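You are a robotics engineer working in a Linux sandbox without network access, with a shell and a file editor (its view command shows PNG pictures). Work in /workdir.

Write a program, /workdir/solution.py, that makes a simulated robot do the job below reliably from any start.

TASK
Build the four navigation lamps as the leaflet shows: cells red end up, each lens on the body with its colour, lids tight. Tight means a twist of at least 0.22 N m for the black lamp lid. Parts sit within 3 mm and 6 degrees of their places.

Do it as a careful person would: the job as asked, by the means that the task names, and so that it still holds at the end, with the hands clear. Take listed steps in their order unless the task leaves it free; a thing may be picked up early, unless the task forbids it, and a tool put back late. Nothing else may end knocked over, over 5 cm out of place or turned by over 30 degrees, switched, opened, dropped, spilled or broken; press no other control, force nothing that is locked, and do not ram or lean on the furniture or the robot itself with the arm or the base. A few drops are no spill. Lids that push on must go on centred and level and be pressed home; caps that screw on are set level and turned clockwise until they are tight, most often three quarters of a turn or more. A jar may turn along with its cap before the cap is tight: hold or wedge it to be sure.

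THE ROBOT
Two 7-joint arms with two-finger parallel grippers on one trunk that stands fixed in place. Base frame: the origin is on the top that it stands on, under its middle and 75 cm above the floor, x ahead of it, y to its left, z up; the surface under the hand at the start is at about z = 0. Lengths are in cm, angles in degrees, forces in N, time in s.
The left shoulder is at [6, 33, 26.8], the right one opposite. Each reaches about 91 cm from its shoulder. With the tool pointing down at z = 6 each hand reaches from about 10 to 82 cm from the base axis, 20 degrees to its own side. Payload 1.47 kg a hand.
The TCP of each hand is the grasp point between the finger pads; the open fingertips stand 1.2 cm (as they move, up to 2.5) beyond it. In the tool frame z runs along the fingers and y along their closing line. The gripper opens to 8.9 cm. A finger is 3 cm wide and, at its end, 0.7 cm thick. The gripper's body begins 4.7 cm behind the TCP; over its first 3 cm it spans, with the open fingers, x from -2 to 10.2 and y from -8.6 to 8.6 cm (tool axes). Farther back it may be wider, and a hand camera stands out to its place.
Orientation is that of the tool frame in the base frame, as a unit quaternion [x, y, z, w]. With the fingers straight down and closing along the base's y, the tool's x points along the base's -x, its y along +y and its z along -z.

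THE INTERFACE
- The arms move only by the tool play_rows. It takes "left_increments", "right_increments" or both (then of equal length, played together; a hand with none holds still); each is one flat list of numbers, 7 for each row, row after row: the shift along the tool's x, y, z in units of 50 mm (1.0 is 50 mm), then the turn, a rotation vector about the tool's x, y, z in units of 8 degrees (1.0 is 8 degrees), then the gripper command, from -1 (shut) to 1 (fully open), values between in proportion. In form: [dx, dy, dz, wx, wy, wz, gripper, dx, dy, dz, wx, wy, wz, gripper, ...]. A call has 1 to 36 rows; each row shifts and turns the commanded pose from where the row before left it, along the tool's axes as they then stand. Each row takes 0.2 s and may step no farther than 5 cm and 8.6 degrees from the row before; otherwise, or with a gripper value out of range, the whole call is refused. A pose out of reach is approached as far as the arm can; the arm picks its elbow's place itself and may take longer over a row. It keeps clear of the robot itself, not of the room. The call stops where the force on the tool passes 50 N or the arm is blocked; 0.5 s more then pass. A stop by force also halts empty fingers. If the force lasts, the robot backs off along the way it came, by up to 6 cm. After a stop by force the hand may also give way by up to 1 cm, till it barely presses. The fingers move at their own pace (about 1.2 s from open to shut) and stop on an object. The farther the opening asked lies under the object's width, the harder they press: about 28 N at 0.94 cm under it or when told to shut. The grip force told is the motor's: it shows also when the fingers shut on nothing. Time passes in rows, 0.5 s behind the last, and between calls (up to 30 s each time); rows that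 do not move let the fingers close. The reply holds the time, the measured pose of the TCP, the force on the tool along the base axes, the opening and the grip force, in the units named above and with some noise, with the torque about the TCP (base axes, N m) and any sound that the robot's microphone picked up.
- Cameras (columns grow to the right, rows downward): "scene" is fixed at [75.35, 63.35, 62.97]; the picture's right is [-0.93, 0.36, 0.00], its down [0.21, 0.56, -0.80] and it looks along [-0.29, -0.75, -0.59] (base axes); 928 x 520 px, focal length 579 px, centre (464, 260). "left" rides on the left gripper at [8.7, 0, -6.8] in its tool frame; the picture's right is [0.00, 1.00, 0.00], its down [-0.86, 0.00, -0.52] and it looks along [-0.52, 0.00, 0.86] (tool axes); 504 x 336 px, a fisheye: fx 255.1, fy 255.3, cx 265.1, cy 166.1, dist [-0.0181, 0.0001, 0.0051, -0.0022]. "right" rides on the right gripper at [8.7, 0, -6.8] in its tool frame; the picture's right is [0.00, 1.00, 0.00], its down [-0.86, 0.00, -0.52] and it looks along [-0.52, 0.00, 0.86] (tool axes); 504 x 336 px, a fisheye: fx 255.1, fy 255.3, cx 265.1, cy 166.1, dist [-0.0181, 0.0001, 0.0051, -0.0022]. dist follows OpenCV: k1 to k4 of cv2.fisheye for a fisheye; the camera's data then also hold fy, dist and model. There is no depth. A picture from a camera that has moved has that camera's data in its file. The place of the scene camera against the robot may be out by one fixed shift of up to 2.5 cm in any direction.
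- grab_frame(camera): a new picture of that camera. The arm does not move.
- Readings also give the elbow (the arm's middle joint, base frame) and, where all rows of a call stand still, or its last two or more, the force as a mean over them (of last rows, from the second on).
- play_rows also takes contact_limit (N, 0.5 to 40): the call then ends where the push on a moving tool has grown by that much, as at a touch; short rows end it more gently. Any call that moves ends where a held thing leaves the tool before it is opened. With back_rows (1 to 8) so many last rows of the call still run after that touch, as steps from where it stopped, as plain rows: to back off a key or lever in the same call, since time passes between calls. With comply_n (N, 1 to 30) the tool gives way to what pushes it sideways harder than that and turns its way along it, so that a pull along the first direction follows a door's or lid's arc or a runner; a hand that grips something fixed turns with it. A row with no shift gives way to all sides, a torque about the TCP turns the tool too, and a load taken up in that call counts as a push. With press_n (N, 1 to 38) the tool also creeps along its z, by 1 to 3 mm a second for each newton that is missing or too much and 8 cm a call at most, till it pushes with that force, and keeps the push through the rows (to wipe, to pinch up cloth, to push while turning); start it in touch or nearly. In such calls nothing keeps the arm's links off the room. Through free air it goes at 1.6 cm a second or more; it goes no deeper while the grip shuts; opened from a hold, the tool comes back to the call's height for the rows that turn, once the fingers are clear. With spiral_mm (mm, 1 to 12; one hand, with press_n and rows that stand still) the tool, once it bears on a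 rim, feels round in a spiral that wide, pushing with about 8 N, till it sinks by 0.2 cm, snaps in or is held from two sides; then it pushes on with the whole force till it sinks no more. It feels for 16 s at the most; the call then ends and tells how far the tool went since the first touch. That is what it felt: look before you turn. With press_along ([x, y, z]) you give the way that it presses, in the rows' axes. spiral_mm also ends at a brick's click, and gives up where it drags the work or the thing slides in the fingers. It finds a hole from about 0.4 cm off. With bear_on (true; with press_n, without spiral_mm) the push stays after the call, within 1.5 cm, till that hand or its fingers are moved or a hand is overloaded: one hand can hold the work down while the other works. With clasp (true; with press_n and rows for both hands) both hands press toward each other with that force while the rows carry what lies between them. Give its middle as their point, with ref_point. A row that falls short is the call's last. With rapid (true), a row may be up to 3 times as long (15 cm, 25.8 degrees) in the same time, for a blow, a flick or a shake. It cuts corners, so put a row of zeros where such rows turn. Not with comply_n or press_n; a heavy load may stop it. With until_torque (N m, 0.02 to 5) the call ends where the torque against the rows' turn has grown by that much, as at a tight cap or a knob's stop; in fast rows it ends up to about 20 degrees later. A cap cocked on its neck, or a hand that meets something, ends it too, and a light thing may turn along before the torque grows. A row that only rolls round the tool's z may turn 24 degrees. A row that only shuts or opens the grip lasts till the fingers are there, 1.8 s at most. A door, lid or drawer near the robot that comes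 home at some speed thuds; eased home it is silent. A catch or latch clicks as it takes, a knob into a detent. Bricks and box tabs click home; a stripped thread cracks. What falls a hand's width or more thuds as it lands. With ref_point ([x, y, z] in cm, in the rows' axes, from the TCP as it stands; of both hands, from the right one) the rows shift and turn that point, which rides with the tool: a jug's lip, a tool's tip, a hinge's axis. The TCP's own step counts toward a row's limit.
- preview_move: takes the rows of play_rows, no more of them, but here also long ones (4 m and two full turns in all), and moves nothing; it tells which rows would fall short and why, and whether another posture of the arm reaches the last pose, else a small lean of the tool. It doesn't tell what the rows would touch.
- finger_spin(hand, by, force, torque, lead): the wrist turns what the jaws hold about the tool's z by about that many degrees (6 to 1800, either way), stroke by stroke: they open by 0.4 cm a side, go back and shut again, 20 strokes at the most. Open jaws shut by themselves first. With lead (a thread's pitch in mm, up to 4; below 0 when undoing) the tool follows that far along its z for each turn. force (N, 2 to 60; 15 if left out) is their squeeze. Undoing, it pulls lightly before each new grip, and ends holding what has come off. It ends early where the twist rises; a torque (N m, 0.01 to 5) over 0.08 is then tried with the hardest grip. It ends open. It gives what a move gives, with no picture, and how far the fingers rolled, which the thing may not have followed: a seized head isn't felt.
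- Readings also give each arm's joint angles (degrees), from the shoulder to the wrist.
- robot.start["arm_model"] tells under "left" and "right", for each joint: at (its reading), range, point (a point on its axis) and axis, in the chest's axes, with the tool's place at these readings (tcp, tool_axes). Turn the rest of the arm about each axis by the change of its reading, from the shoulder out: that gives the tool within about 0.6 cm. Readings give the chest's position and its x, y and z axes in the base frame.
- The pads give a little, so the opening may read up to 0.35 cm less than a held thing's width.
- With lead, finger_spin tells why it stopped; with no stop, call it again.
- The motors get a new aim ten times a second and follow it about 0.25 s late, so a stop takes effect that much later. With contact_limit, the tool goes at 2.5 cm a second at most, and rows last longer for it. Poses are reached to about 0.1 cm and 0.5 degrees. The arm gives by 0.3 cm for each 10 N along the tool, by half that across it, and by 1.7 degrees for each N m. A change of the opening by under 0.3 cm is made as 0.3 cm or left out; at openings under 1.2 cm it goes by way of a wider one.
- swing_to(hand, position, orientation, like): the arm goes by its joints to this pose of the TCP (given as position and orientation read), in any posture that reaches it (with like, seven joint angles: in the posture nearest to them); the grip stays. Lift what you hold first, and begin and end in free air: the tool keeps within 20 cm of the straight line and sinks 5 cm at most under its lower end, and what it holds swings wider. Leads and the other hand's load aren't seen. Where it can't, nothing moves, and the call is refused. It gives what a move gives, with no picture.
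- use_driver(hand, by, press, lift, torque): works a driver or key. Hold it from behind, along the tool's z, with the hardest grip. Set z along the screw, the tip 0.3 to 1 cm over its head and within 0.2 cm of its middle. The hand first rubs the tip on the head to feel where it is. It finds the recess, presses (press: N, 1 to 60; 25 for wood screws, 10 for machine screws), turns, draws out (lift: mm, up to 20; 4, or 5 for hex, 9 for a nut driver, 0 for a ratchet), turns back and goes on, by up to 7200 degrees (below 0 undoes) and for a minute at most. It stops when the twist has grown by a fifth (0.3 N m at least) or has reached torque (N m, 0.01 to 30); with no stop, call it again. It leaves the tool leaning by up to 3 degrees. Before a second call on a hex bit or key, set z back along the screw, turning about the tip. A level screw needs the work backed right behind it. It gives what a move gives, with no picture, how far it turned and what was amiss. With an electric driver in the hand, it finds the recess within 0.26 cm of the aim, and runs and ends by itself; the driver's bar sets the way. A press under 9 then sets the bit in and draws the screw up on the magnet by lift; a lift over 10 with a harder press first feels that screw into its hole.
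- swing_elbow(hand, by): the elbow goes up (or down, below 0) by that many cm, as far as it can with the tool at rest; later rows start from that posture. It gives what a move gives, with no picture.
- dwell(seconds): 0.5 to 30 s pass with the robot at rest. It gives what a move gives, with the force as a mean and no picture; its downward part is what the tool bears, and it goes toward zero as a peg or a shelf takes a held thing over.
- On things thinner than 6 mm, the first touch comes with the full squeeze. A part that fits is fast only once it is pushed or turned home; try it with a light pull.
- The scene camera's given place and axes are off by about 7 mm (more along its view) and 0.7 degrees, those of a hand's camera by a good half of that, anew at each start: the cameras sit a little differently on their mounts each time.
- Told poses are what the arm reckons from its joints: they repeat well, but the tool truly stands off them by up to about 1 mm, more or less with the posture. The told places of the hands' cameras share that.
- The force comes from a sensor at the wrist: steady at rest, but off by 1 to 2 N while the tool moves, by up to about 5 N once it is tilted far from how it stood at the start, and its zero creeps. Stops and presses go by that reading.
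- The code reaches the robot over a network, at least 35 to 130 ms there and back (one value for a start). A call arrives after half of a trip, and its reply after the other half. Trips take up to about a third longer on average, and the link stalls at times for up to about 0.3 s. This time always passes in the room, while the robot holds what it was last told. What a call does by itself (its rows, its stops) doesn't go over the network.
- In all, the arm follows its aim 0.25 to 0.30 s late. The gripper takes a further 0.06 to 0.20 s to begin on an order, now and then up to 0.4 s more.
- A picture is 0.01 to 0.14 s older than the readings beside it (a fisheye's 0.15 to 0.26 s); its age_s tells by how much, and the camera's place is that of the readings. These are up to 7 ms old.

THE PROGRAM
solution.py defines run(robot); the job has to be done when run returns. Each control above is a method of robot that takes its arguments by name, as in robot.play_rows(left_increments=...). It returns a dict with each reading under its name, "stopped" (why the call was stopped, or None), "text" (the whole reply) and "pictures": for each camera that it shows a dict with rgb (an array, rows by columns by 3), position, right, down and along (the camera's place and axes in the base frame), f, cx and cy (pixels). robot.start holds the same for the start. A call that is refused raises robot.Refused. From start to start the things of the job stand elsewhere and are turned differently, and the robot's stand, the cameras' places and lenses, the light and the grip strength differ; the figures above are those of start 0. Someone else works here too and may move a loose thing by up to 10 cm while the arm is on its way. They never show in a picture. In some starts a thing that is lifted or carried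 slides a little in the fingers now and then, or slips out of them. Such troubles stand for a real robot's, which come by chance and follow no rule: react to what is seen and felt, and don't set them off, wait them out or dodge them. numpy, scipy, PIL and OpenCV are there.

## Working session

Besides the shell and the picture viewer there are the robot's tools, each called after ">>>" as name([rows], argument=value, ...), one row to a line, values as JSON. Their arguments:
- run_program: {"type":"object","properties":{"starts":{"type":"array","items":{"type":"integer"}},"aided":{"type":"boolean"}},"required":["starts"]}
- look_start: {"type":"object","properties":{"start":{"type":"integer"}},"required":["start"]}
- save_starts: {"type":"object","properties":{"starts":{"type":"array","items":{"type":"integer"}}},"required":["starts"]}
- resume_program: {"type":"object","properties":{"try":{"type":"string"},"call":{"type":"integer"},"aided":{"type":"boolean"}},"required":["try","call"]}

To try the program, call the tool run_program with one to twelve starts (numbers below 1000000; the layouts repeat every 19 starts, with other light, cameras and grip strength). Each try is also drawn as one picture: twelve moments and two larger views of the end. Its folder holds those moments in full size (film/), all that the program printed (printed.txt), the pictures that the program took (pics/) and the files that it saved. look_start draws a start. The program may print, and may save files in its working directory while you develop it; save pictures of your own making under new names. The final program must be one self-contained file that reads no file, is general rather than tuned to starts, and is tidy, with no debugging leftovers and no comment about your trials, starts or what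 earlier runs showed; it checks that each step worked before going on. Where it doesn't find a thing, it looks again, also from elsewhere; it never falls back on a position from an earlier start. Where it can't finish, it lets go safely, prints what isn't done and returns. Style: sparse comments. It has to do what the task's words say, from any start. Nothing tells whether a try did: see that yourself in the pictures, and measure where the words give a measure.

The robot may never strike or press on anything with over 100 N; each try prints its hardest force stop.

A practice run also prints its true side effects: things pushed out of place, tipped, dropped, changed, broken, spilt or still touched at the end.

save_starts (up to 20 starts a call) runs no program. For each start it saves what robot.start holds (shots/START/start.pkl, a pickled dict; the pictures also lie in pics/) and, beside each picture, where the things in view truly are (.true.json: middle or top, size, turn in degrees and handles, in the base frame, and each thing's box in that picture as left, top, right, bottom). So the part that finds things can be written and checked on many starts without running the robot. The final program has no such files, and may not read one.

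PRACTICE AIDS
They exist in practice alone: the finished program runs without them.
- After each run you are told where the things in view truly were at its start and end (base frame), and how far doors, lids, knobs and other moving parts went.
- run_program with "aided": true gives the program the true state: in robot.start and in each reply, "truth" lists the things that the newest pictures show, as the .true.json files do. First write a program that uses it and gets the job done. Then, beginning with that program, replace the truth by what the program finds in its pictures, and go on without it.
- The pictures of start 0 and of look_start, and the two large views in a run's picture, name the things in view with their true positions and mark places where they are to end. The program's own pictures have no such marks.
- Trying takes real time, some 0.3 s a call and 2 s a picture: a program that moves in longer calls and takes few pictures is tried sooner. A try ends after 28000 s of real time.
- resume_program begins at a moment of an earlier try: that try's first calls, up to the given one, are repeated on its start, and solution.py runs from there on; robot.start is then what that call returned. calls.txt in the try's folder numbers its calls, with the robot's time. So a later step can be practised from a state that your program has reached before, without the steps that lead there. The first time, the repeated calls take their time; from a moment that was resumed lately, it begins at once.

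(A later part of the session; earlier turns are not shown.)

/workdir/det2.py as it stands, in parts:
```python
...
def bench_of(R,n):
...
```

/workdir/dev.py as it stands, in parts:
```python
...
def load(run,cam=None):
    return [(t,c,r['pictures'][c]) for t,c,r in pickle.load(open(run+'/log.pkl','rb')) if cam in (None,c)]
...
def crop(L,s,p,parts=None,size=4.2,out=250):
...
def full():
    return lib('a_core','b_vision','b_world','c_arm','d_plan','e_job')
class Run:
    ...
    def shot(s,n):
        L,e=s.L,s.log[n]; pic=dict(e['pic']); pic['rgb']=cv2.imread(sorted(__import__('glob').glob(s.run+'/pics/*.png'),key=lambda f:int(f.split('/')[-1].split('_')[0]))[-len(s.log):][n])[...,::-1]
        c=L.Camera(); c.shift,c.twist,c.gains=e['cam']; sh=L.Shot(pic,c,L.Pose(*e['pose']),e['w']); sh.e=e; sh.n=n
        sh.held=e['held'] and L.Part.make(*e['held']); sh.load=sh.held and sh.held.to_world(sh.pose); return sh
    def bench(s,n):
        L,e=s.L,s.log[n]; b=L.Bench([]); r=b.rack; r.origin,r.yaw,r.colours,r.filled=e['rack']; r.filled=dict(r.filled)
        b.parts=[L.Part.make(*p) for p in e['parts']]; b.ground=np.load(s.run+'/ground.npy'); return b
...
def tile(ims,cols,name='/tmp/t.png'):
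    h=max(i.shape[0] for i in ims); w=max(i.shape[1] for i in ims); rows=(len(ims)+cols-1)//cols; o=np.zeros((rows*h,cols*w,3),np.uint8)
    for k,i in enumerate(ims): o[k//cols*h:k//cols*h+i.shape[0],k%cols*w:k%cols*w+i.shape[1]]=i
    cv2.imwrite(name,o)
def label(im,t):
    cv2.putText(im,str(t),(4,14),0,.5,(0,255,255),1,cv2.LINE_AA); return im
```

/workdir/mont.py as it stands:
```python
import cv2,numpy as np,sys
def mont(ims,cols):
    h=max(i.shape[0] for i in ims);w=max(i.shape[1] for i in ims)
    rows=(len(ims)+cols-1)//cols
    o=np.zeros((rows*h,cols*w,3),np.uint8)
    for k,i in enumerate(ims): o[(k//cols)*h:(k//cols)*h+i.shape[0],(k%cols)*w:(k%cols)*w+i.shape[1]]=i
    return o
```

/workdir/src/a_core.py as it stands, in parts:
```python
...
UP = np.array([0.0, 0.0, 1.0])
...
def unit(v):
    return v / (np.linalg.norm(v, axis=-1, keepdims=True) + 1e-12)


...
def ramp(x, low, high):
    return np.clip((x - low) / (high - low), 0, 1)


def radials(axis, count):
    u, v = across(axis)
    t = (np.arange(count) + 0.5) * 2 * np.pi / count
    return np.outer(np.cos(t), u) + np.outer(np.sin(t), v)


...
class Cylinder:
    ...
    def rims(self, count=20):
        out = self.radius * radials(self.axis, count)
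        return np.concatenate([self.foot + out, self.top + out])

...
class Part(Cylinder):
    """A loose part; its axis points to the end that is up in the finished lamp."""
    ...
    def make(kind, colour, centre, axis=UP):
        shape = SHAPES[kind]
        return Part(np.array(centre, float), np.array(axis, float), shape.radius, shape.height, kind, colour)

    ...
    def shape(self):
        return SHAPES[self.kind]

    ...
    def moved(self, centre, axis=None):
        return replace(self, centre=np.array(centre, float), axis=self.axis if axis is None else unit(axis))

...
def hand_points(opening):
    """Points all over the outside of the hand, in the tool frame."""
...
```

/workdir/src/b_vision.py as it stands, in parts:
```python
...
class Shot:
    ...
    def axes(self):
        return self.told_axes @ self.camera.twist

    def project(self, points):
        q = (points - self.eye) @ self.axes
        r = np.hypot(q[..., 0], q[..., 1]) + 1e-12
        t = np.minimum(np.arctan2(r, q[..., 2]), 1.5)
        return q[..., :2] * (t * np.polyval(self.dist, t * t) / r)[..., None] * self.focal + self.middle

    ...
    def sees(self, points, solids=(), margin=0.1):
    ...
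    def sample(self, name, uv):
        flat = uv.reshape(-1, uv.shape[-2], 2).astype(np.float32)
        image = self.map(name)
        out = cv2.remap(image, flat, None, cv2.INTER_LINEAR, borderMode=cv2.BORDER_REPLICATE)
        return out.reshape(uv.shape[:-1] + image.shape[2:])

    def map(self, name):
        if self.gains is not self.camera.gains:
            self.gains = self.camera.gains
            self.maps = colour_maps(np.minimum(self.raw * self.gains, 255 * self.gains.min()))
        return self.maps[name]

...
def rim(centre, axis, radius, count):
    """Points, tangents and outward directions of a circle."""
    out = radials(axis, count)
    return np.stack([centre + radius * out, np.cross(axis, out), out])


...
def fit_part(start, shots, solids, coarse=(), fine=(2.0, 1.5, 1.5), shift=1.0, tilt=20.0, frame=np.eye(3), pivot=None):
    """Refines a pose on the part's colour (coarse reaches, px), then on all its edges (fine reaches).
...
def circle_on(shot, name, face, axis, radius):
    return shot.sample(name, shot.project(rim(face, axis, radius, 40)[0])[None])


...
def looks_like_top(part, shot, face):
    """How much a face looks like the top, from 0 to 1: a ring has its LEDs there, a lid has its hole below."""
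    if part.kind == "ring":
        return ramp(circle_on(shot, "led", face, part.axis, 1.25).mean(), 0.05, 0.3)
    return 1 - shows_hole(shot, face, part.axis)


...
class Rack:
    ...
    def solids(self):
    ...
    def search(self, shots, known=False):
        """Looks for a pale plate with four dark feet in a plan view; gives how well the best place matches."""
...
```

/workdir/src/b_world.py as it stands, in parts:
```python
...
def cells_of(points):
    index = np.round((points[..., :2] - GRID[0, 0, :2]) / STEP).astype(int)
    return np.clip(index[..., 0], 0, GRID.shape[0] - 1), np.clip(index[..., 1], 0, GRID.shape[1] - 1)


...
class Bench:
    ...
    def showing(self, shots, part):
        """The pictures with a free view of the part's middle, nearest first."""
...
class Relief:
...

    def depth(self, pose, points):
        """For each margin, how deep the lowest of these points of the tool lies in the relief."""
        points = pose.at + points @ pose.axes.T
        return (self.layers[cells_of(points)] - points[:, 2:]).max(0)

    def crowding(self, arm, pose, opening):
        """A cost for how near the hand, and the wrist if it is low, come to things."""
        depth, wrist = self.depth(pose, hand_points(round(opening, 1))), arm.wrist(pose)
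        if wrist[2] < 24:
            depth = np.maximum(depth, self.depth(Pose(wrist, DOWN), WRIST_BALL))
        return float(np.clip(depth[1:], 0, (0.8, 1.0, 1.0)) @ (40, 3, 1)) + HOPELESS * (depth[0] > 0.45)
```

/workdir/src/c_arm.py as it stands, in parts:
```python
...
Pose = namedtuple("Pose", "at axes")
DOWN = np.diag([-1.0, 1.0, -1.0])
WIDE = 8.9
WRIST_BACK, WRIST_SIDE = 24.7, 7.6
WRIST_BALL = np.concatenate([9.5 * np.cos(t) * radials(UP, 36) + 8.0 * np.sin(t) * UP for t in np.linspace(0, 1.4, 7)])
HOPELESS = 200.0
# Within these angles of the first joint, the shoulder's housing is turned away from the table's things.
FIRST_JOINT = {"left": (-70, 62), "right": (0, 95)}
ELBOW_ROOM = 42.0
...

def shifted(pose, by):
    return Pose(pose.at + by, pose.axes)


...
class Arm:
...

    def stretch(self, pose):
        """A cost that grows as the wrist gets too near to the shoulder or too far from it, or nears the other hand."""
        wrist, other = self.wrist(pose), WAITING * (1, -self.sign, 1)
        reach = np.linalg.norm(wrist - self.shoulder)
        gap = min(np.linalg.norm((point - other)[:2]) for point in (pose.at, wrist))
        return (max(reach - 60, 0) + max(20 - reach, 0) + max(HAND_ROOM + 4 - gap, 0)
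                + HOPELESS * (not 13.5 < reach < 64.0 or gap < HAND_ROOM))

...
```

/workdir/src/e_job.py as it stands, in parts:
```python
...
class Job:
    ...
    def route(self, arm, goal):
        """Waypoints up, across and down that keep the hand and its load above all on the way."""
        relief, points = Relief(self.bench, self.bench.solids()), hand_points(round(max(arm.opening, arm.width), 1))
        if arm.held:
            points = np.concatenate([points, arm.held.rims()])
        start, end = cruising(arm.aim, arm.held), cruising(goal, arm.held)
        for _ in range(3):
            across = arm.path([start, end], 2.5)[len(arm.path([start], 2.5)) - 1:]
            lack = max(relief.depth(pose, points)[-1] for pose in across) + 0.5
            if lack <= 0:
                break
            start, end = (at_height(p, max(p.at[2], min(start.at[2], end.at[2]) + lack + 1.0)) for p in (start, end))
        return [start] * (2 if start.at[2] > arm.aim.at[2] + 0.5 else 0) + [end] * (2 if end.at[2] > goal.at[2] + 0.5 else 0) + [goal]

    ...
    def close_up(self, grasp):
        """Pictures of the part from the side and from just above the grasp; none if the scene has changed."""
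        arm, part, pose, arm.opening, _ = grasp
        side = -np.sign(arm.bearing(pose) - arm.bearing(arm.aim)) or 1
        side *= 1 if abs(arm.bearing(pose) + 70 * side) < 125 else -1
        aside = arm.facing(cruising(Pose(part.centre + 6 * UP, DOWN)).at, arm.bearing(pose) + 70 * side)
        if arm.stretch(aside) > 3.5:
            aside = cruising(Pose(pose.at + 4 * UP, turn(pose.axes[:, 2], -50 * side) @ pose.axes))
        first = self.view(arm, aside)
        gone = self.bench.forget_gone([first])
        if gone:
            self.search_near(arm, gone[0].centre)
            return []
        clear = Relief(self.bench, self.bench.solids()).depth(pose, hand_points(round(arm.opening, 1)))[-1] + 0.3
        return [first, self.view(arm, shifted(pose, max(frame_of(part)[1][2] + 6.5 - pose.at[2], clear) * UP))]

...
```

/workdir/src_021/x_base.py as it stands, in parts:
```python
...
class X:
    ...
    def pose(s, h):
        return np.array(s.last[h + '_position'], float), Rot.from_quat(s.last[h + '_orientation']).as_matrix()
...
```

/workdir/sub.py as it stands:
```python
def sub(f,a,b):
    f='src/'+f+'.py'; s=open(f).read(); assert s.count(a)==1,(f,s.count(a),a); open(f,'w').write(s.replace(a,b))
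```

View /tmp/t.png

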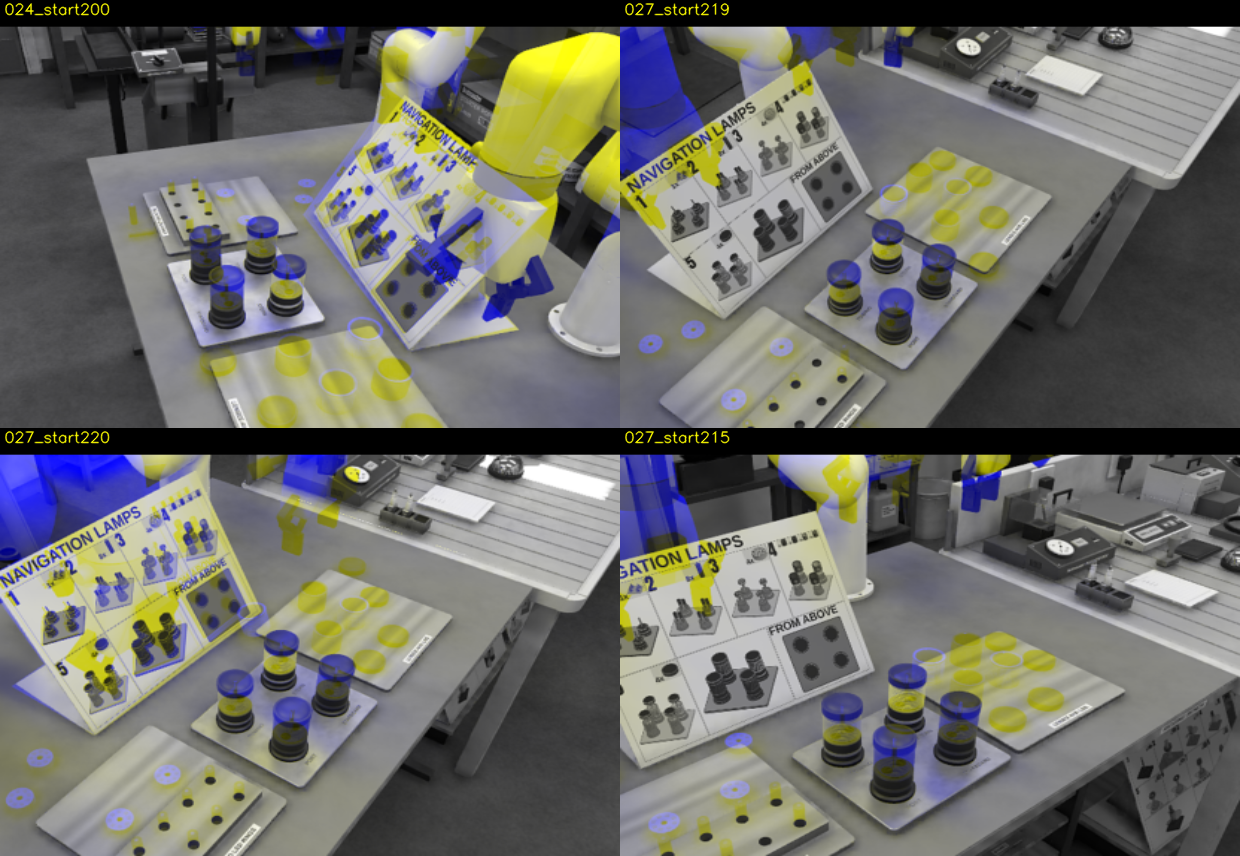

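```bash
cd /workdir && sed -n 606,660p runs/027_start220/notes.txt | grep -v "fit \|shot" | cut -c1-230; python - <<'E'
import numpy as np
from dev import *
L=full()
for run in ('027_start220','027_start219'):
    g=np.load('runs/%s/ground.npy'%run); o=[]
    for y in np.arange(-24,36,2.):
        j=int((y+66)/.25); col=g[:,j]; i=np.flatnonzero(col>3)
        if len(i): o.append('%.0f:%.1f'%(y,10+.25*i.max()+3/1.8))
    print(run,' '.join(o))
E
```

```text
   rack [49.88  2.49  0.12] 90.13 0.88
   fits confirm (red lens[54.9, -3.48, 7.56]/[0.009, -0.003, 1.0] 0.83) best (red lens[54.9, -3.48, 7.56]/[0.009, -0.003, 1.0] 0.83) n 1 held None filled 13
>fill ((lens 2 0))
 >take ((left green lens[46.46, 21.42, 3.15]/[-0.028, 0.013, 1.0] P[46.4, 21.45, 5.29] y165 l2 6.96 0))
  #295 l t486 P[46.61, 21.46, 15.21] y95 l0 err [0.15 0.04 0.11] w 6.97 F [-0.5 -0.3  0. ] J [0, -3, 15, 133, 0, 49, -69]  
  #297 l t489 P[46.5, 21.53, 10.95] y165 l2 err [0.1  0.08 0.2 ] w 6.97 F [-0.8  0.   0.3] J [-1, 0, 17, 138, 0, 39, 1]  
  <refine green lens[46.42, 21.4, 3.28]/[0.0, -0.0, 1.0]
  #299 l t493 P[46.5, 21.48, 5.65] y165 l0 err [0.08 0.08 0.23] w 6.97 F [-0.7 -0.2 -0.2] J [0, 9, 16, 138, -5, 33, 4]  
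  #300 l t494 P[46.52, 21.49, 10.95] y165 l2 err [0.12 0.04 0.2 ] w 6.97 F [-0.3 -0.7 -0.5] J [-1, 0, 17, 138, 0, 39, 1]  
 <take False
 >take ((left green lens[46.42, 21.4, 3.28]/[0.0, -0.0, 1.0] P[46.42, 21.4, 5.42] y75 l0 6.96 0))
  #302 l t496 P[46.61, 21.42, 15.32] y145 l0 err [0.19 0.02 0.22] w 6.97 F [-0.6 -0.5  0. ] J [0, -3, 16, 133, 1, 49, -20]  
  #304 l t500 P[46.59, 21.46, 11.1] y75 l0 err [0.17 0.06 0.22] w 6.97 F [-0.7 -0.2  0. ] J [2, 1, 13, 136, 0, 42, -88]  
  <refine green lens[46.44, 21.35, 3.32]/[0.0, -0.0, 1.0]
  #306 l t503 P[46.57, 21.43, 5.7] y75 l0 err [0.13 0.08 0.24] w 6.97 F [-0.5 -0.5  0. ] J [2, 8, 12, 138, -3, 33, -86]  
  #307 l t504 P[46.53, 21.44, 11.08] y75 l0 err [0.11 0.04 0.2 ] w 6.97 F [-0.9 -0.3 -0.5] J [2, 1, 13, 136, 0, 42, -88]  
 <take False
 >take ((left green lens[46.44, 21.35, 3.32]/[0.0, -0.0, 1.0] P[46.44, 21.35, 5.46] y165 l0 6.96 0.60))
  #309 l t507 P[46.55, 21.4, 15.35] y95 l0 err [0.11 0.05 0.25] w 6.97 F [-0.7 -0.3  0.2] J [1, -3, 14, 133, 1, 49, -70]  
  #311 l t510 P[46.55, 21.46, 11.19] y165 l0 err [0.11 0.11 0.27] w 6.97 F [-0.8 -0.3  0.3] J [0, 1, 15, 136, 0, 42, 1]  
  <refine green lens[46.43, 21.36, 3.29]/[0.0, -0.0, 1.0]
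  #313 l t514 P[46.48, 21.33, 5.39] y165 l0 err [ 0.05 -0.03 -0.04] w 6.97 F [-0.7 -0.4  0.1] J [0, 9, 14, 138, -4, 32, 4]  
  <refine green lens[46.43, 21.38, 3.27]/[0.0, -0.0, 1.0]
  #315 l t516 P[46.49, 21.32, 5.41] y165 l0 err [ 0.06 -0.04 -0.02] w 5.16 F [-1.  -0.5  0.4] J [0, 9, 14, 138, -4, 32, 4]  
  #316 l t517 P[46.4, 21.31, 7.87] y165 l0 err [-0.03 -0.05 -0.06] w 5.16 F [-0.9  0.  -0.3] J [0, 5, 15, 138, -2, 36, 2]  
 <take True
 >insert (left (lens 2 0))
  >line_up (left (lens 2 0))
   #318 l t520 P[54.93, 8.42, 17.0] y150 l0 err [-0.   -0.05 -0.04] w 5.16 F [-0.6 -0.3 -0.4] J [5, 19, 23, 104, -8, 58, 2]  
   <check_hold False
    fits check_hold (green lens[54.92, 8.55, 14.86]/[0.002, 0.004, 1.0] 0.88) best (green lens[54.92, 8.55, 14.86]/[0.002, 0.004, 1.0] 0.88) n 1 held green lens[-0.08, -0.11, 2.14]/[0.003, -0.001, -1.0] filled 13
   rack [49.97  2.49  0.09] 90.19 0.94
  <line_up 150
  >work_in (left (lens 2 0) 150)
027_start220 -18:28.4 -16:28.4 -14:28.4 -12:28.4 -10:28.4 -8:28.4 -6:28.4 -4:28.4 -2:28.4 0:28.4 2:28.4 4:28.4 6:28.4 8:28.4 10:28.4 12:28.4 14:28.4 16:28.4 18:28.4 20:28.4 22:28.4
027_start219 -12:35.4 -10:35.4 -8:35.4 -6:35.4 -4:35.4 -2:35.4 0:35.4 2:35.4 4:35.4 6:35.4 8:35.4 10:35.4 12:35.4 14:35.4 16:35.4 18:35.4 20:35.7 22:35.7 24:35.7 26:35.7 28:35.7
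```

```bash
cd /workdir && cat > leaf2.py <<'E'
import cv2,glob,numpy as np,sys,json,re
# when did the leaflet move? tracks its printed face in the film frames
for run in [r for a in sys.argv[1:] for r in sorted(glob.glob('runs/%s*'%a))]:
    fs=sorted(glob.glob(run+'/film/[0-9]*s.png')); ims=[cv2.imread(f,0) for f in fs]
    c=json.load(open(sorted(glob.glob(run+'/pics/*scene.json'))[0])); R=np.array([c['right'],c['down'],c['along']]); 
    try: g=np.load(run+'/ground.npy')
    except: g=None
    if g is not None:
        i,j=np.nonzero((g>3)&(g<20)); P=np.c_[10+.25*i,-66+.25*j,g[i,j]]
    else:
        P=np.array([(x,y,(33-x)*1.8) for x in np.arange(22,31,.2) for y in np.arange(-10,14,.2)])
    q=(P-c['position'])@R.T; uv=(q[:,:2]/q[:,2:]*c['f']+(c['cx'],c['cy']))*ims[0].shape[1]/(2*c['cx'])
    m=np.zeros_like(ims[0]); cv2.fillConvexPoly(m,cv2.convexHull(uv.astype(np.int32)),255); m=cv2.erode(m,np.ones((15,15),np.uint8))
    p0=cv2.goodFeaturesToTrack(ims[0],200,0.02,4,mask=m); o=[]
    if p0 is None: print(run,'none'); continue
    for f,im in zip(fs[1:],ims[1:]):
        p1,st,err=cv2.calcOpticalFlowPyrLK(ims[0],im,p0,None,winSize=(15,15)); ok=(st[:,0]>0)&(err[:,0]<np.percentile(err[st>0],40))
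        o.append((f.split('_')[-1][:-4],np.median(np.linalg.norm((p1-p0)[ok,0],axis=1))))
    print(run[5:],'L%d'%(int(run.split('start')[1])%19),' '.join('%s:%.1f'%x for x in o) if o[-1][1]>0.4 else 'still')
E
python leaf2.py 027 024 025 020 017 | grep -v still
```

```text
027_start213 L4 41s:39.1 68s:0.6 111s:0.6 145s:0.5 203s:0.5 255s:0.5 358s:19.7 445s:0.6 619s:43.8 741s:46.4 861s:0.5
027_start220 L11 44s:46.9 73s:0.2 119s:1.9 153s:71.1 215s:2.0 270s:31.1 376s:50.2 470s:1.9 662s:5.8 779s:26.5 899s:6.4
024_start200 L10 40s:0.3 73s:0.2 123s:28.2 180s:71.0 257s:0.6 322s:0.1 443s:0.4 618s:6.1 807s:6.2 897s:5.6 1041s:6.3
024_start201 L11 44s:0.6 72s:0.1 111s:0.3 163s:15.6 203s:0.1 288s:0.1 362s:0.1 497s:46.6 688s:32.3 775s:2.6 924s:3.7
024_start202 L12 41s:53.0 66s:44.1 112s:43.9 146s:39.9 205s:41.9 258s:117.0 359s:42.9 446s:77.7 627s:82.8 755s:42.1 877s:41.6
024_start204 L14 29s:139.5 73s:64.5 100s:64.3 134s:64.9 195s:75.4 252s:76.4 350s:65.4 436s:88.9 546s:53.9 759s:55.9 837s:67.3
024_start205 L15 43s:0.4 71s:76.3 109s:4.9 143s:8.0 206s:7.9 259s:7.9 359s:56.4 451s:53.2 642s:36.8 776s:9.8 872s:9.2
024_start209 L0 25s:96.6 71s:76.5 98s:80.8 148s:107.6 187s:59.2 269s:63.7 339s:74.1 470s:78.8 604s:72.6 800s:80.7 867s:77.2
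025_start201 L11 44s:13.0 72s:49.7 111s:0.2 144s:2.9 205s:2.9 261s:2.7 362s:2.8 449s:3.1 643s:2.9 771s:2.9 861s:5.6
020_start21 L2 42s:48.5 75s:46.5 123s:70.3 161s:73.6 225s:71.8 282s:67.8 390s:57.6 482s:101.8 682s:31.4 806s:36.9 930s:55.1
020_start34 L15 44s:0.1 71s:0.1 112s:3.4 143s:6.3 208s:6.3 259s:6.3 362s:7.1 452s:4.6 630s:9.0 740s:11.2 865s:9.5
017_start11 L11 27s:58.9 73s:0.6 99s:35.9 146s:37.8 186s:39.3 264s:1.3 332s:39.5 459s:1.3 581s:1.4 764s:60.4 816s:4.2
017_start6 L6 42s:38.5 75s:48.8 120s:33.2 153s:47.3 222s:38.2 276s:160.5 384s:76.8 476s:161.3 664s:37.6 786s:37.8 910s:31.6
```

```bash
cd /workdir && cat > jt.py <<'E'
import re,sys
run,a,b=sys.argv[1],float(sys.argv[2]),float(sys.argv[3]); prev=None
for l in open('runs/%s/notes.txt'%run):
    m=re.search(r'#(\d+) ([lr]) t(\d+) (P\[.*?\] y\S+ l\d+).*J (\[.*?\])',l)
    if m and a<=float(m.group(3))<=b:
        j=eval(m.group(5))
        if prev is None or prev[0]!=m.group(2) or max(abs(x-y) for x,y in zip(j[:4],prev[1]))>6: print(m.group(1),m.group(2),m.group(3),m.group(4),j); prev=(m.group(2),j[:4])
    if 'SWING' in l and prev and a<=t<=b: print(l.strip())
    if m: t=float(m.group(3))
E
python jt.py 027_start220 70 119; echo; python jt.py 027_start220 470 662; echo; python jt.py 020_start34 70 143; python - <<'E'
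import pickle,numpy as np
st=pickle.load(open('shots/0/start.pkl','rb'))
for s in ('left','right'):
    m=st['arm_model'][s]; print(s,m['at']); print(np.round(m['point'],1)[:4].tolist()); print(np.round(m['axis'],2)[:4].tolist())
E
```

```text
37 l 73 P[54.02, 42.02, 25.14] y-100 l10 [-13, 0, 7, 113, -11, 63, 78]
39 l 77 P[64.07, 32.0, 23.17] y180 l10 [-12, 14, 14, 102, -4, 54, 4]
41 l 80 P[58.02, 20.0, 25.08] y90 l10 [-15, 11, 28, 101, 4, 66, -80]
43 l 83 P[43.99, 17.97, 25.08] y60 l0 [-15, -15, 33, 126, 9, 66, -106]
45 l 87 P[50.03, 5.98, 23.99] y170 l0 [-8, 11, 43, 104, -8, 67, 27]
47 l 91 P[50.02, 2.48, 15.49] y-105 l0 [5, 19, 32, 107, -12, 56, 118]
49 l 95 P[50.0, 2.5, 16.99] y-180 l20 [1, 9, 37, 123, -29, 37, 60]
51 l 98 P[50.02, 2.56, 16.0] y110 l15 [2, 34, 46, 90, -30, 81, -14]
53 l 101 P[49.96, 2.53, 15.43] y35 l0 [-22, 35, 68, 106, -37, 64, -85]
SWING [-13.68  26.56  55.22 107.48 -25.3   59.01 -92.65]
56 l 111 P[50.01, 2.55, 16.59] y35 l0 [-13, 25, 54, 106, -23, 60, -93]
SWING [   6.13   19.01   31.57  108.28  -11.81   55.75 -101.79]
57 l 112 P[50.02, 2.5, 16.55] y35 l0 [7, 18, 30, 107, -10, 57, -102]
SWING [  28.87   16.55    6.43  108.5    -2.13   54.9  -108.5 ]
58 l 114 P[49.96, 2.5, 16.68] y36 l0 [30, 15, 5, 107, -1, 57, -108]
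59 l 119 P[31.91, 42.04, 26.95] y-161 l0 [-9, -41, -7, 145, -5, 76, 5]

284 l 470 P[37.83, 30.07, 5.46] y165 l0 [3, -7, 1, 159, 0, 28, -10]
287 l 474 P[54.7, -3.76, 17.02] y135 l0 [23, 30, 17, 85, -9, 64, -2]
295 l 486 P[46.61, 21.46, 15.21] y95 l0 [0, -3, 15, 133, 0, 49, -69]
299 l 493 P[46.5, 21.48, 5.65] y165 l0 [0, 9, 16, 138, -5, 33, 4]
300 l 494 P[46.52, 21.49, 10.95] y165 l2 [-1, 0, 17, 138, 0, 39, 1]
306 l 503 P[46.57, 21.43, 5.7] y75 l0 [2, 8, 12, 138, -3, 33, -86]
307 l 504 P[46.53, 21.44, 11.08] y75 l0 [2, 1, 13, 136, 0, 42, -88]
313 l 514 P[46.48, 21.33, 5.39] y165 l0 [0, 9, 14, 138, -4, 32, 4]
318 l 520 P[54.93, 8.42, 17.0] y150 l0 [5, 19, 23, 104, -8, 58, 2]
326 l 531 P[46.39, 30.14, 15.09] y110 l0 [-11, -6, 15, 137, 2, 48, -68]
330 l 538 P[46.5, 30.08, 5.44] y-180 l0 [-14, 6, 17, 142, -4, 31, 7]
335 l 545 P[45.19, -3.72, 17.01] y135 l0 [7, 19, 39, 106, -14, 58, 8]
343 l 557 P[33.0, 18.16, 15.1] y134 l0 [2, -29, 26, 155, 16, 52, -30]
345 l 560 P[32.57, 17.98, 10.62] y-165 l11 [-8, -35, 50, 164, 28, 37, 29]
347 l 564 P[32.59, 18.06, 5.04] y-165 l13 [-19, -22, 64, 167, 24, 19, 36]
350 l 568 P[32.6, 18.0, 7.61] y-165 l13 [-13, -29, 58, 166, 28, 27, 32]
352 l 570 P[44.84, 8.65, 17.0] y180 l0 [-26, 3, 58, 125, -3, 53, 34]
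354 l 574 P[44.92, 8.47, 10.55] y180 l1 [-21, 14, 55, 128, -17, 45, 44]
360 l 582 P[54.87, 21.35, 15.02] y-125 l0 [-26, 14, 41, 116, -11, 53, 76]
362 l 586 P[54.92, 21.3, 8.29] y165 l2 [-31, 27, 47, 116, -25, 49, 16]
369 l 594 P[54.75, 21.58, 16.52] y165 l0 [-39, 16, 56, 115, -16, 56, 10]
SWING [-17.68  23.81  31.88 120.51 -18.98  40.52  11.62]
370 l 596 P[54.91, 21.38, 16.63] y165 l0 [-7, 10, 21, 115, -4, 54, 1]
SWING [  4.17  20.56   9.29 121.05  -5.01  38.75   1.79]
371 l 597 P[54.85, 21.4, 16.56] y165 l0 [13, 9, 0, 115, 0, 54, -1]
SWING [ 26.72  20.89 -13.8  120.99   7.97  38.95  -7.42]
373 l 602 P[54.93, -3.45, 15.06] y-90 l0 [40, 31, -5, 87, 3, 61, 124]
377 l 609 P[55.06, -3.67, 12.47] y6 l1 [7, 40, 40, 86, -28, 64, -120]
380 l 614 P[54.69, -3.6, 12.4] y-77 l1 [44, 33, -9, 88, 5, 59, 136]
382 l 620 P[54.69, -3.67, 12.28] y-5 l1 [6, 40, 41, 87, -28, 63, -131]
385 l 626 P[54.84, -3.54, 12.32] y-77 l0 [45, 33, -11, 88, 6, 58, 136]
387 l 631 P[54.73, -3.65, 12.12] y-5 l0 [6, 40, 40, 87, -27, 62, -131]
390 l 636 P[55.04, -3.35, 12.21] y-147 l0 [36, 32, 0, 89, 0, 57, 70]
391 l 662 P[54.89, -3.63, 12.12] y140 l0 [26, 33, 13, 89, -8, 57, 1]

37 l 71 P[53.98, 41.99, 24.96] y-100 l10 [2, 0, -8, 113, -10, 63, 77]
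39 l 75 P[64.04, 31.93, 23.0] y180 l10 [1, 13, 0, 102, 0, 54, 1]
41 l 78 P[57.94, 20.0, 24.98] y90 l10 [-2, 10, 13, 101, 8, 66, -82]
43 l 80 P[43.98, 18.02, 24.97] y60 l0 [3, -13, 17, 126, 4, 65, -102]
45 l 85 P[49.95, 5.99, 23.91] y170 l0 [7, 9, 25, 104, -4, 66, 24]
47 l 89 P[49.41, 2.45, 15.4] y-106 l0 [19, 16, 17, 109, -5, 55, 113]
49 l 92 P[49.4, 2.5, 16.91] y180 l20 [17, 6, 21, 124, -26, 35, 57]
51 l 96 P[49.42, 2.49, 15.81] y110 l15 [14, 28, 29, 92, -20, 77, -20]
53 l 99 P[49.39, 2.54, 15.31] y35 l0 [-7, 22, 47, 109, -19, 56, -96]
56 l 108 P[44.13, -14.91, 14.91] y50 l0 [21, 38, 40, 85, -26, 65, -63]
58 l 112 P[44.1, -14.99, 11.73] y120 l1 [31, 37, 26, 87, -18, 60, 2]
66 l 120 P[54.34, 9.32, 18.86] y88 l0 [1, 16, 27, 104, -9, 61, -59]
69 l 128 P[54.42, 9.23, 8.4] y88 l1 [1, 26, 27, 109, -15, 48, -55]
73 l 134 P[39.74, 40.02, 25.98] y-168 l0 [-23, -26, 10, 136, 5, 69, -4]
75 r 137 P[49.95, -21.51, 15.16] y125 l0 [11, 2, 3, 127, 0, 50, 69]
80 r 143 P[49.95, -21.53, 7.31] y-165 l0 [9, 11, 4, 131, -1, 37, 0]
left [59.52, -19.3, -20.83, 122.57, -6.96, 75.64, -138.53]
[[6.0, 33.0, 0.0], [6.0, 33.0, 0.0], [1.1, 41.4, 27.7], [5.0, 38.3, 29.3]]
[[0.0, 0.0, -1.0], [0.86, 0.51, 0.0], [0.17, -0.28, -0.94], [0.64, 0.76, -0.12]]
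right [75.06, -42.12, -40.89, 120.97, -26.09, 93.02, -139.19]
[[6.0, -33.0, 0.0], [6.0, -33.0, 0.0], [0.9, -52.0, 21.7], [5.0, -50.0, 24.4]]
[[0.0, 0.0, 1.0], [-0.97, 0.26, 0.0], [-0.17, -0.65, 0.74], [-0.61, 0.66, 0.44]]
```

```bash
cd /workdir && cat > camlist.py <<'E'
import glob,json,sys,numpy as np
run,a,b=sys.argv[1],float(sys.argv[2]),float(sys.argv[3])
fs=sorted(glob.glob('runs/%s/pics/*.json'%run),key=lambda f:int(f.split('/')[-1].split('_')[0]))
calls=[l.split() for l in open('runs/%s/calls.txt'%run)]
g=[(int(c[0]),float(c[1])) for c in calls if c[3]=='grab_frame']; fs=fs[-len(g):]
Rc=np.c_[[0,1,0],[-.8562,0,-.5168],[-.5168,0,.8562]]
for (c,t),f in zip(g,fs):
    if a<t<b:
        j=json.load(open(f)); R=np.c_[j['right'],j['down'],j['along']]@Rc.T; p=np.array(j['position'])-R@[8.65,0,-6.75]
        print(c,t,f.split('/')[-1][:-5],np.round(p,1),'cam dir %.0f'%np.degrees(np.arctan2(R[1,0],R[0,0])),'z',np.round(R[:,2],2))
E
python camlist.py 024_start200 440 620 | awk '{print}' | head -50
```

```text
266 443.1 304_left [ 48.3 -12.2   8.3] cam dir -15 z [-0.01 -0.01 -1.  ]
268 446.3 306_left [ 48.2 -12.2   3.8] cam dir -15 z [-0.01 -0.   -1.  ]
273 451.5 311_left [60.3  1.7 15.6] cam dir -30 z [-0.  0. -1.]
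278 459.2 316_left [60.4  1.6 13.8] cam dir -30 z [-0.  0. -1.]
282 467.2 321_right [ 49.4 -24.   15.3] cam dir 70 z [-0.   -0.01 -1.  ]
284 470.9 323_right [ 49.4 -24.1   8.4] cam dir 0 z [ 0.01 -0.02 -1.  ]
286 474.2 325_right [ 49.4 -24.1   3.8] cam dir 0 z [ 0.   -0.01 -1.  ]
291 480.0 330_right [50.5 13.6 15.5] cam dir 45 z [ 0.01 -0.   -1.  ]
296 487.7 335_right [50.7 13.6 13.8] cam dir 45 z [ 0.01 -0.   -1.  ]
303 499.0 343_left [ 27.1 -16.7  15.3] cam dir -17 z [-0.  0. -1.]
305 503.9 345_left [ 27.1 -16.7   7.3] cam dir -90 z [-0.01  0.44 -0.9 ]
307 507.8 347_left [ 27.1 -16.6   3.2] cam dir -90 z [-0.    0.41 -0.91]
311 514.3 351_left [ 32.  -16.9  22.1] cam dir -170 z [ 0.  0. -1.]
313 518.4 353_left [ 34.9 -18.4  22.1] cam dir -60 z [ 0.  0. -1.]
315 522.4 356_left [ 35.3 -15.   22.1] cam dir 50 z [-0. -0. -1.]
318 526.5 359_left [ 27.1 -16.6  15.3] cam dir -16 z [-0.  0. -1.]
320 531.3 361_left [ 27.1 -16.5   7.4] cam dir -90 z [-0.    0.42 -0.91]
322 534.4 363_left [ 27.1 -16.5   3.3] cam dir -90 z [ 0.    0.41 -0.91]
326 540.9 367_left [ 32.  -16.9  22.1] cam dir -171 z [-0.  0. -1.]
328 545.0 369_left [ 35.  -18.3  22.2] cam dir -60 z [ 0. -0. -1.]
330 549.0 371_left [ 35.3 -15.1  22.2] cam dir 49 z [ 0.  0. -1.]
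333 553.1 375_left [ 27.  -16.6  15.3] cam dir -16 z [ 0.  0. -1.]
335 558.1 377_left [ 27.  -16.5   7.4] cam dir -90 z [-0.01  0.42 -0.91]
337 561.2 379_left [ 27.1 -16.4   3.3] cam dir -90 z [-0.    0.41 -0.91]
344 571.3 386_left [ 32.1 -16.8  22.1] cam dir -171 z [ 0. -0. -1.]
346 575.4 388_left [ 35.  -18.3  22. ] cam dir -61 z [-0.  0. -1.]
350 581.6 392_left [ 35.3 -15.   22. ] cam dir 49 z [-0. -0. -1.]
354 589.0 397_right [ 27.2 -16.6  15.1] cam dir 33 z [-0.  0. -1.]
356 594.0 399_right [ 27.1 -16.7  16.6] cam dir -60 z [-0.21  0.37 -0.9 ]
358 600.7 401_right [ 27.4 -16.8   3.3] cam dir -60 z [-0.2   0.36 -0.91]
363 606.7 406_right [50.6  1.6 15.9] cam dir -45 z [-0.29  0.29 -0.91]
368 614.6 411_right [50.6  1.5 14.1] cam dir -45 z [-0.29  0.29 -0.91]
```

```bash
cd /workdir; python - <<'E'
import re,glob,numpy as np
E=[]
for f in glob.glob('runs/027_*/notes.txt'):
    for l in open(f):
        m=re.search(r'err \[(.*?)\] w .*J \[.*?\] (.*)',l)
        if m and not m.group(2).strip(): E.append([float(x) for x in m.group(1).split()])
E=np.array(E); n=np.linalg.norm(E,axis=1); print(len(n),np.percentile(n,[50,75,90,95,98,99.5]).round(2), E.mean(0).round(3),E.std(0).round(3))
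E
python - <<'E'
from sub import sub
sub('c_arm','FIRST_JOINT = {"left": (-70, 62), "right": (0, 95)}','FIRST_JOINT = {"left": (0, 62), "right": (0, 95)}')
sub('c_arm','WRIST_BACK, WRIST_SIDE = 24.7, 7.6','UPPER_ARM, FOREARM, WRIST_BACK, WRIST_SIDE = 29.7, 35.1, 24.7, 7.6')
sub('c_arm','''    def stretch(self, pose):''','''    def forearm(self, pose):
        """Points on the underside of the wrist and the forearm, with the elbow up."""
        wrist = self.wrist(pose)
        reach, out = np.linalg.norm(wrist - self.shoulder), unit(wrist - self.shoulder)
        ahead = min((UPPER_ARM ** 2 - FOREARM ** 2 + reach ** 2) / (2 * reach), UPPER_ARM)
        elbow = self.shoulder + ahead * out + np.sqrt(max(UPPER_ARM ** 2 - ahead ** 2, 0)) * unit(UP - out[2] * out)
        return np.concatenate([wrist + t * (elbow - wrist) + size * WRIST_BALL for t, size in ((0, 1), (0.25, 0.8), (0.5, 0.7))])

    def stretch(self, pose):''')
sub('b_world','''    def depth(self, pose, points):
        """For each margin, how deep the lowest of these points of the tool lies in the relief."""
        points = pose.at + points @ pose.axes.T
        return (self.layers[cells_of(points)] - points[:, 2:]).max(0)

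    def crowding(self, arm, pose, opening):
        """A cost for how near the hand, and the wrist if it is low, come to things."""
        depth, wrist = self.depth(pose, hand_points(round(opening, 1))), arm.wrist(pose)
        if wrist[2] < 24:
            depth = np.maximum(depth, self.depth(Pose(wrist, DOWN), WRIST_BALL))
''','''    def depth(self, points):
        """For each margin, how deep the lowest of these points lies in the relief."""
        return (self.layers[cells_of(points)] - points[:, 2:]).max(0)

    def crowding(self, arm, pose, opening):
        """A cost for how near the hand and the forearm come to things."""
        depth = self.depth(np.concatenate([placed(pose, hand_points(round(opening, 1))), arm.forearm(pose)]))
''')
sub('c_arm','''def shifted(pose, by):''','''def placed(pose, points):
    return pose.at + points @ pose.axes.T


def shifted(pose, by):''')
sub('c_arm','9.5 * np.cos(t) * radials(UP, 36) + 8.0 * np.sin(t) * UP','9.5 * np.cos(t) * radials(UP, 36) - 8.0 * np.sin(t) * UP')
sub('e_job','relief.depth(pose, points)[-1]','relief.depth(placed(pose, points))[-1]')
sub('e_job','.depth(pose, hand_points(round(arm.opening, 1)))[-1]','.depth(placed(pose, hand_points(round(arm.opening, 1))))[-1]')
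E
grep -n "depth(" src/*.py | grep -v "^src/x" | cut -c1-160; timeout 500 python plan_t.py 027 017 | sort -t L -k2 -n | cut -c1-200
```

```text
3445 [0.1  0.15 0.2  0.24 0.29 0.38] [-0.011  0.003 -0.019] [0.077 0.067 0.081]
src/b_world.py:206:    def depth(self, points):
src/b_world.py:212:        depth = self.depth(np.concatenate([placed(pose, hand_points(round(opening, 1))), arm.forearm(pose)]))
src/e_job.py:46:            lack = max(relief.depth(placed(pose, points))[-1] for pose in across) + 0.5
src/e_job.py:178:        clear = Relief(self.bench, self.bench.solids()).depth(placed(pose, hand_points(round(arm.opening, 1))))[-1] + 0.3
027_start210 L1 4s ceR9
027_start211 L2 4s 
017_start3 L3 4s 
027_start212 L3 4s 
017_start4 L4 4s 
027_start213 L4 4s 
017_start5 L5 4s 
027_start214 L5 4s ceL10
017_start6 L6 4s ceR8 ->(44,-8,up)
027_start215 L6 5s ceR8 ->(44,-8,up)
017_start7 L7 4s liL12 ->(54,12,up)
027_start216 L7 4s liL12 ->(50,12,up)
017_start8 L8 5s ceR12 ->(48,-4,up) ceR9 liL12 ->(50,16,up) liL14/12 ->(62,16,up)
027_start217 L8 5s ceR12 ->(46,-8,up) ceR9 liL12 ->(50,16,up) liL14/12 ->(62,16,up)
017_start9 L9 4s 
027_start218 L9 7s riR31/-128 ->(46,-32,90) riR12/55 ->(44,-30,up) riR31/145 ->(44,-30,60) riR12/55 ->(44,-30,up) riR34/-120 ->(46,-20,120) riR12/55 ->(46,-20,up)
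017_start10 L10 4s ceL10 ceR30/142 ->(54,-36,-0) ceR12/55 ->(56,-34,up)
027_start219 L10 4s ceL9 ceR30/142 ->(54,-36,-0) ceR12/55 ->(56,-34,up)
017_start11 L11 4s 
027_start220 L11 4s 
017_start12 L12 4s liL12 ->(50,12,up)
017_start13 L13 5s ceR30/90 ->(36,-12,90) ceR12/55 ->(38,-10,up)
017_start16 L16 4s 
027_start225 L16 4s 
```

```bash
cd /workdir && python - <<'E'
from sub import sub
sub('e_job','if short[2] > slack + 0.22 or','if short[2] > slack + (0.22 if arm.stopped else 0.45) or')
E
cat > ring2_t.py <<'E'
from det2 import *
R=Run(L,'027_start218'); table,free,sv=bench_of(R,0); b=R.bench(len(sv)); ims=[]
for p in [p for p in b.parts if p.kind=='ring']:
    near=b.showing(sv,p)[:6]; q=p.moved(p.centre,p.axis*np.sign(p.axis[2]))
    print(p.centre,p.axis,[(s.n,'%.0f'%np.linalg.norm(s.eye-p.centre),'%.2f'%L.circle_on(s,'led',q.top,q.axis,1.25).mean()) for s in near])
    for s in near[:2]:
        raw=s.raw; s.raw=s.map('rgb'); ims.append(label(crop(L,s,q,[],3,200),s.n)); s.raw=np.repeat(s.map('led')[...,None],3,2)*255; ims.append(crop(L,s,q,[],3,200)); s.raw=raw
        uv=s.project(L.rim(q.top,q.axis,1.25,40)[0])[None]; c=s.sample('rgb',uv)[0]; k=np.argsort(c[:,2]/c[:,1])
        print('    yellowest',c[k[:5]].mean(0),'whitest',c[k[-5:]].mean(0),s.camera.gains)
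tile(ims,4)
E
python ring2_t.py
```

```text
[ 38.71 -16.68   1.33] [-0.32  0.14  0.94] [(7, '28', '0.40'), (10, '29', '0.51'), (5, '31', '0.42'), (1, '34', '0.00'), (9, '35', '0.18'), (18, '36', '0.25')]
    yellowest [248.29 246.12 167.63] whitest [253.79 254.   249.75] [1.   1.   1.06]
    yellowest [245.8  242.57 155.23] whitest [253.87 253.89 237.2 ] [1.   1.   1.06]
[ 49.12 -33.91   1.62] [-0.03 -0.07 -1.  ] [(0, '32', '0.01'), (2, '35', '0.00'), (1, '36', '0.00'), (3, '37', '0.02'), (4, '39', '0.00'), (5, '39', '0.00')]
    yellowest [249.05 250.55 212.42] whitest [252.61 253.2  254.  ] [1.   1.   1.06]
    yellowest [248.15 249.91 218.82] whitest [253.79 253.85 253.96] [1.   1.   1.06]
[ 33.71 -29.53   0.76] [-0.09 -0.05 -0.99] [(1, '34', '0.08'), (0, '36', '0.03'), (5, '37', '0.00'), (10, '41', '0.00'), (4, '44', '0.00'), (18, '47', '0.12')]
    yellowest [248.45 249.24 192.22] whitest [253.88 254.   254.  ] [1.   1.   1.06]
    yellowest [246.58 247.36 199.88] whitest [253.28 253.7  254.  ] [1.   1.   1.06]
[ 49.16 -23.89   1.66] [-0.01 -0.08 -1.  ] [(10, '33', '0.00'), (8, '34', '0.00'), (5, '34', '0.01'), (4, '34', '0.21'), (19, '34', '0.25'), (1, '35', '0.00')]
    yellowest [246.03 234.14 206.77] whitest [243.19 192.61 197.59] [1.   1.   1.06]
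    yellowest [248.88 249.77 222.85] whitest [253.78 253.62 253.79] [1.   1.   1.06]
```

View /tmp/t.png

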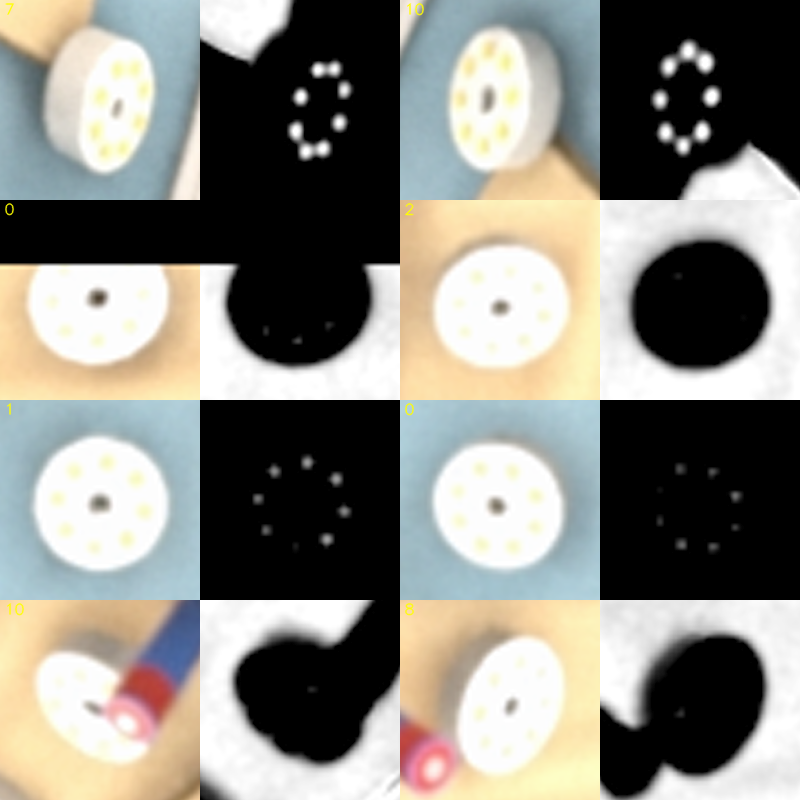

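```bash
cd /workdir && python - <<'E'
from sub import sub
sub('b_vision','''        return ramp(circle_on(shot, "led", face, part.axis, 1.25).mean(), 0.05, 0.3)
''','''        rgb = circle_on(shot, "rgb", face, part.axis, 1.25)[0]
        waves = np.abs(np.fft.rfft(rgb[:, 2] / (rgb[:, 1] + 1))) / (len(rgb) / 2)
        eightfold, washed_out = waves[8] - waves[[5, 6, 10, 11]].mean(), ramp(np.median(rgb.min(1)), 235, 250)
        return max(ramp(circle_on(shot, "led", face, part.axis, 1.25).mean(), 0.05, 0.3),
                   ramp(eightfold, 0.008, 0.025), 0.5 * washed_out)
''')
E
cat > ring3_t.py <<'E'
from det2 import *
def one(run):
    R=Run(L,run); out=[]
    for n,e in enumerate(R.log):
        if e['tag'] not in ('take','search_near','survey') or (e['tag']=='survey' and n%3): continue
        T=[t for t in e['truth'] or [] if 'ring' in t['name'] and (t['tilt']<4 or t['tilt']>176) and t['centre'][2]<3]
        if not T: continue
        s=R.shot(n); b=R.bench(max(n,23))
        if e['tag']=='survey': s.camera.shift,s.camera.twist,s.camera.gains=[x['cam'] for x in R.log if x['side']==e['side']][-1]
        for t in T:
            p=L.Part.make('ring','white',t['centre']); sol=[q for q in b.solids() if np.linalg.norm(q.centre-p.centre)>1]
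            if (s.eye-p.centre)[2]/np.linalg.norm(s.eye-p.centre)<.5 or np.linalg.norm(s.eye-p.centre)>40 or not s.sees(p.rims(),sol).mean()>.9: continue
            p=L.fit_part(p,[s],sol,shift=.2,tilt=1)[0]
            rgb=L.circle_on(s,'rgb',p.top,p.axis,1.25)[0]; w=np.abs(np.fft.rfft(rgb[:,2]/(rgb[:,1]+1)))/20
            out.append((t['tilt']>90,L.looks_like_top(p,s,p.top),w[8]-w[[5,6,10,11]].mean(),np.linalg.norm(s.eye-p.centre),np.median(rgb.min(1))))
    return run,np.array(out).reshape(-1,5)
if __name__=='__main__':
    for run,o in Pool(2).map(one,[r for a in sys.argv[1:] for r in sorted(glob.glob('runs/%s*'%a))]):
        t,u=o[o[:,0]==0],o[o[:,0]==1]
        print(run[5:],'top n%d mean %.2f p5 %.2f wave p5 %.3f bright %.0f'%(len(t),t[:,1].mean(),np.percentile(t[:,1],5),np.percentile(t[:,2],5),np.percentile(t[:,4],80)),'' if not len(u) else '| under n%d mean %.2f max %.2f wave max %.3f'%(len(u),u[:,1].mean(),u[:,1].max(),u[:,2].max()))
E
timeout 560 python ring3_t.py 027 022 021_start25 021_start28 023_start31
```

```text
027_start210 top n69 mean 1.00 p5 1.00 wave p5 0.115 bright 120 
027_start211 top n38 mean 1.00 p5 1.00 wave p5 0.044 bright 145 
027_start212 top n44 mean 0.99 p5 1.00 wave p5 0.028 bright 169 
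027_start213 top n58 mean 1.00 p5 1.00 wave p5 0.047 bright 147 
027_start214 top n75 mean 1.00 p5 1.00 wave p5 0.076 bright 148 
027_start215 top n63 mean 1.00 p5 1.00 wave p5 0.056 bright 141 
027_start216 top n47 mean 1.00 p5 1.00 wave p5 0.082 bright 175 
027_start217 top n67 mean 1.00 p5 1.00 wave p5 0.118 bright 141 
027_start218 top n60 mean 0.98 p5 0.98 wave p5 0.031 bright 236 
027_start219 top n62 mean 1.00 p5 1.00 wave p5 0.077 bright 131 
027_start220 top n64 mean 1.00 p5 1.00 wave p5 0.049 bright 160 
027_start225 top n55 mean 1.00 p5 1.00 wave p5 0.032 bright 176 
022_start1 top n18 mean 0.99 p5 0.92 wave p5 -0.001 bright 158 
022_start102 top n11 mean 1.00 p5 1.00 wave p5 0.047 bright 160 
022_start103 top n20 mean 0.92 p5 0.60 wave p5 0.012 bright 166 
022_start14 top n18 mean 0.98 p5 0.94 wave p5 -0.006 bright 155 
022_start17 top n22 mean 0.83 p5 0.22 wave p5 -0.020 bright 173 
022_start4 top n17 mean 1.00 p5 1.00 wave p5 0.055 bright 154 
021_start25 top n78 mean 1.00 p5 1.00 wave p5 0.033 bright 158 | under n6 mean 0.00 max 0.00 wave max 0.002
021_start28 top n52 mean 1.00 p5 1.00 wave p5 0.033 bright 156 | under n6 mean 0.00 max 0.00 wave max 0.001
023_start31 top n56 mean 0.99 p5 1.00 wave p5 0.030 bright 165 | under n5 mean 0.00 max 0.00 wave max 0.001
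```

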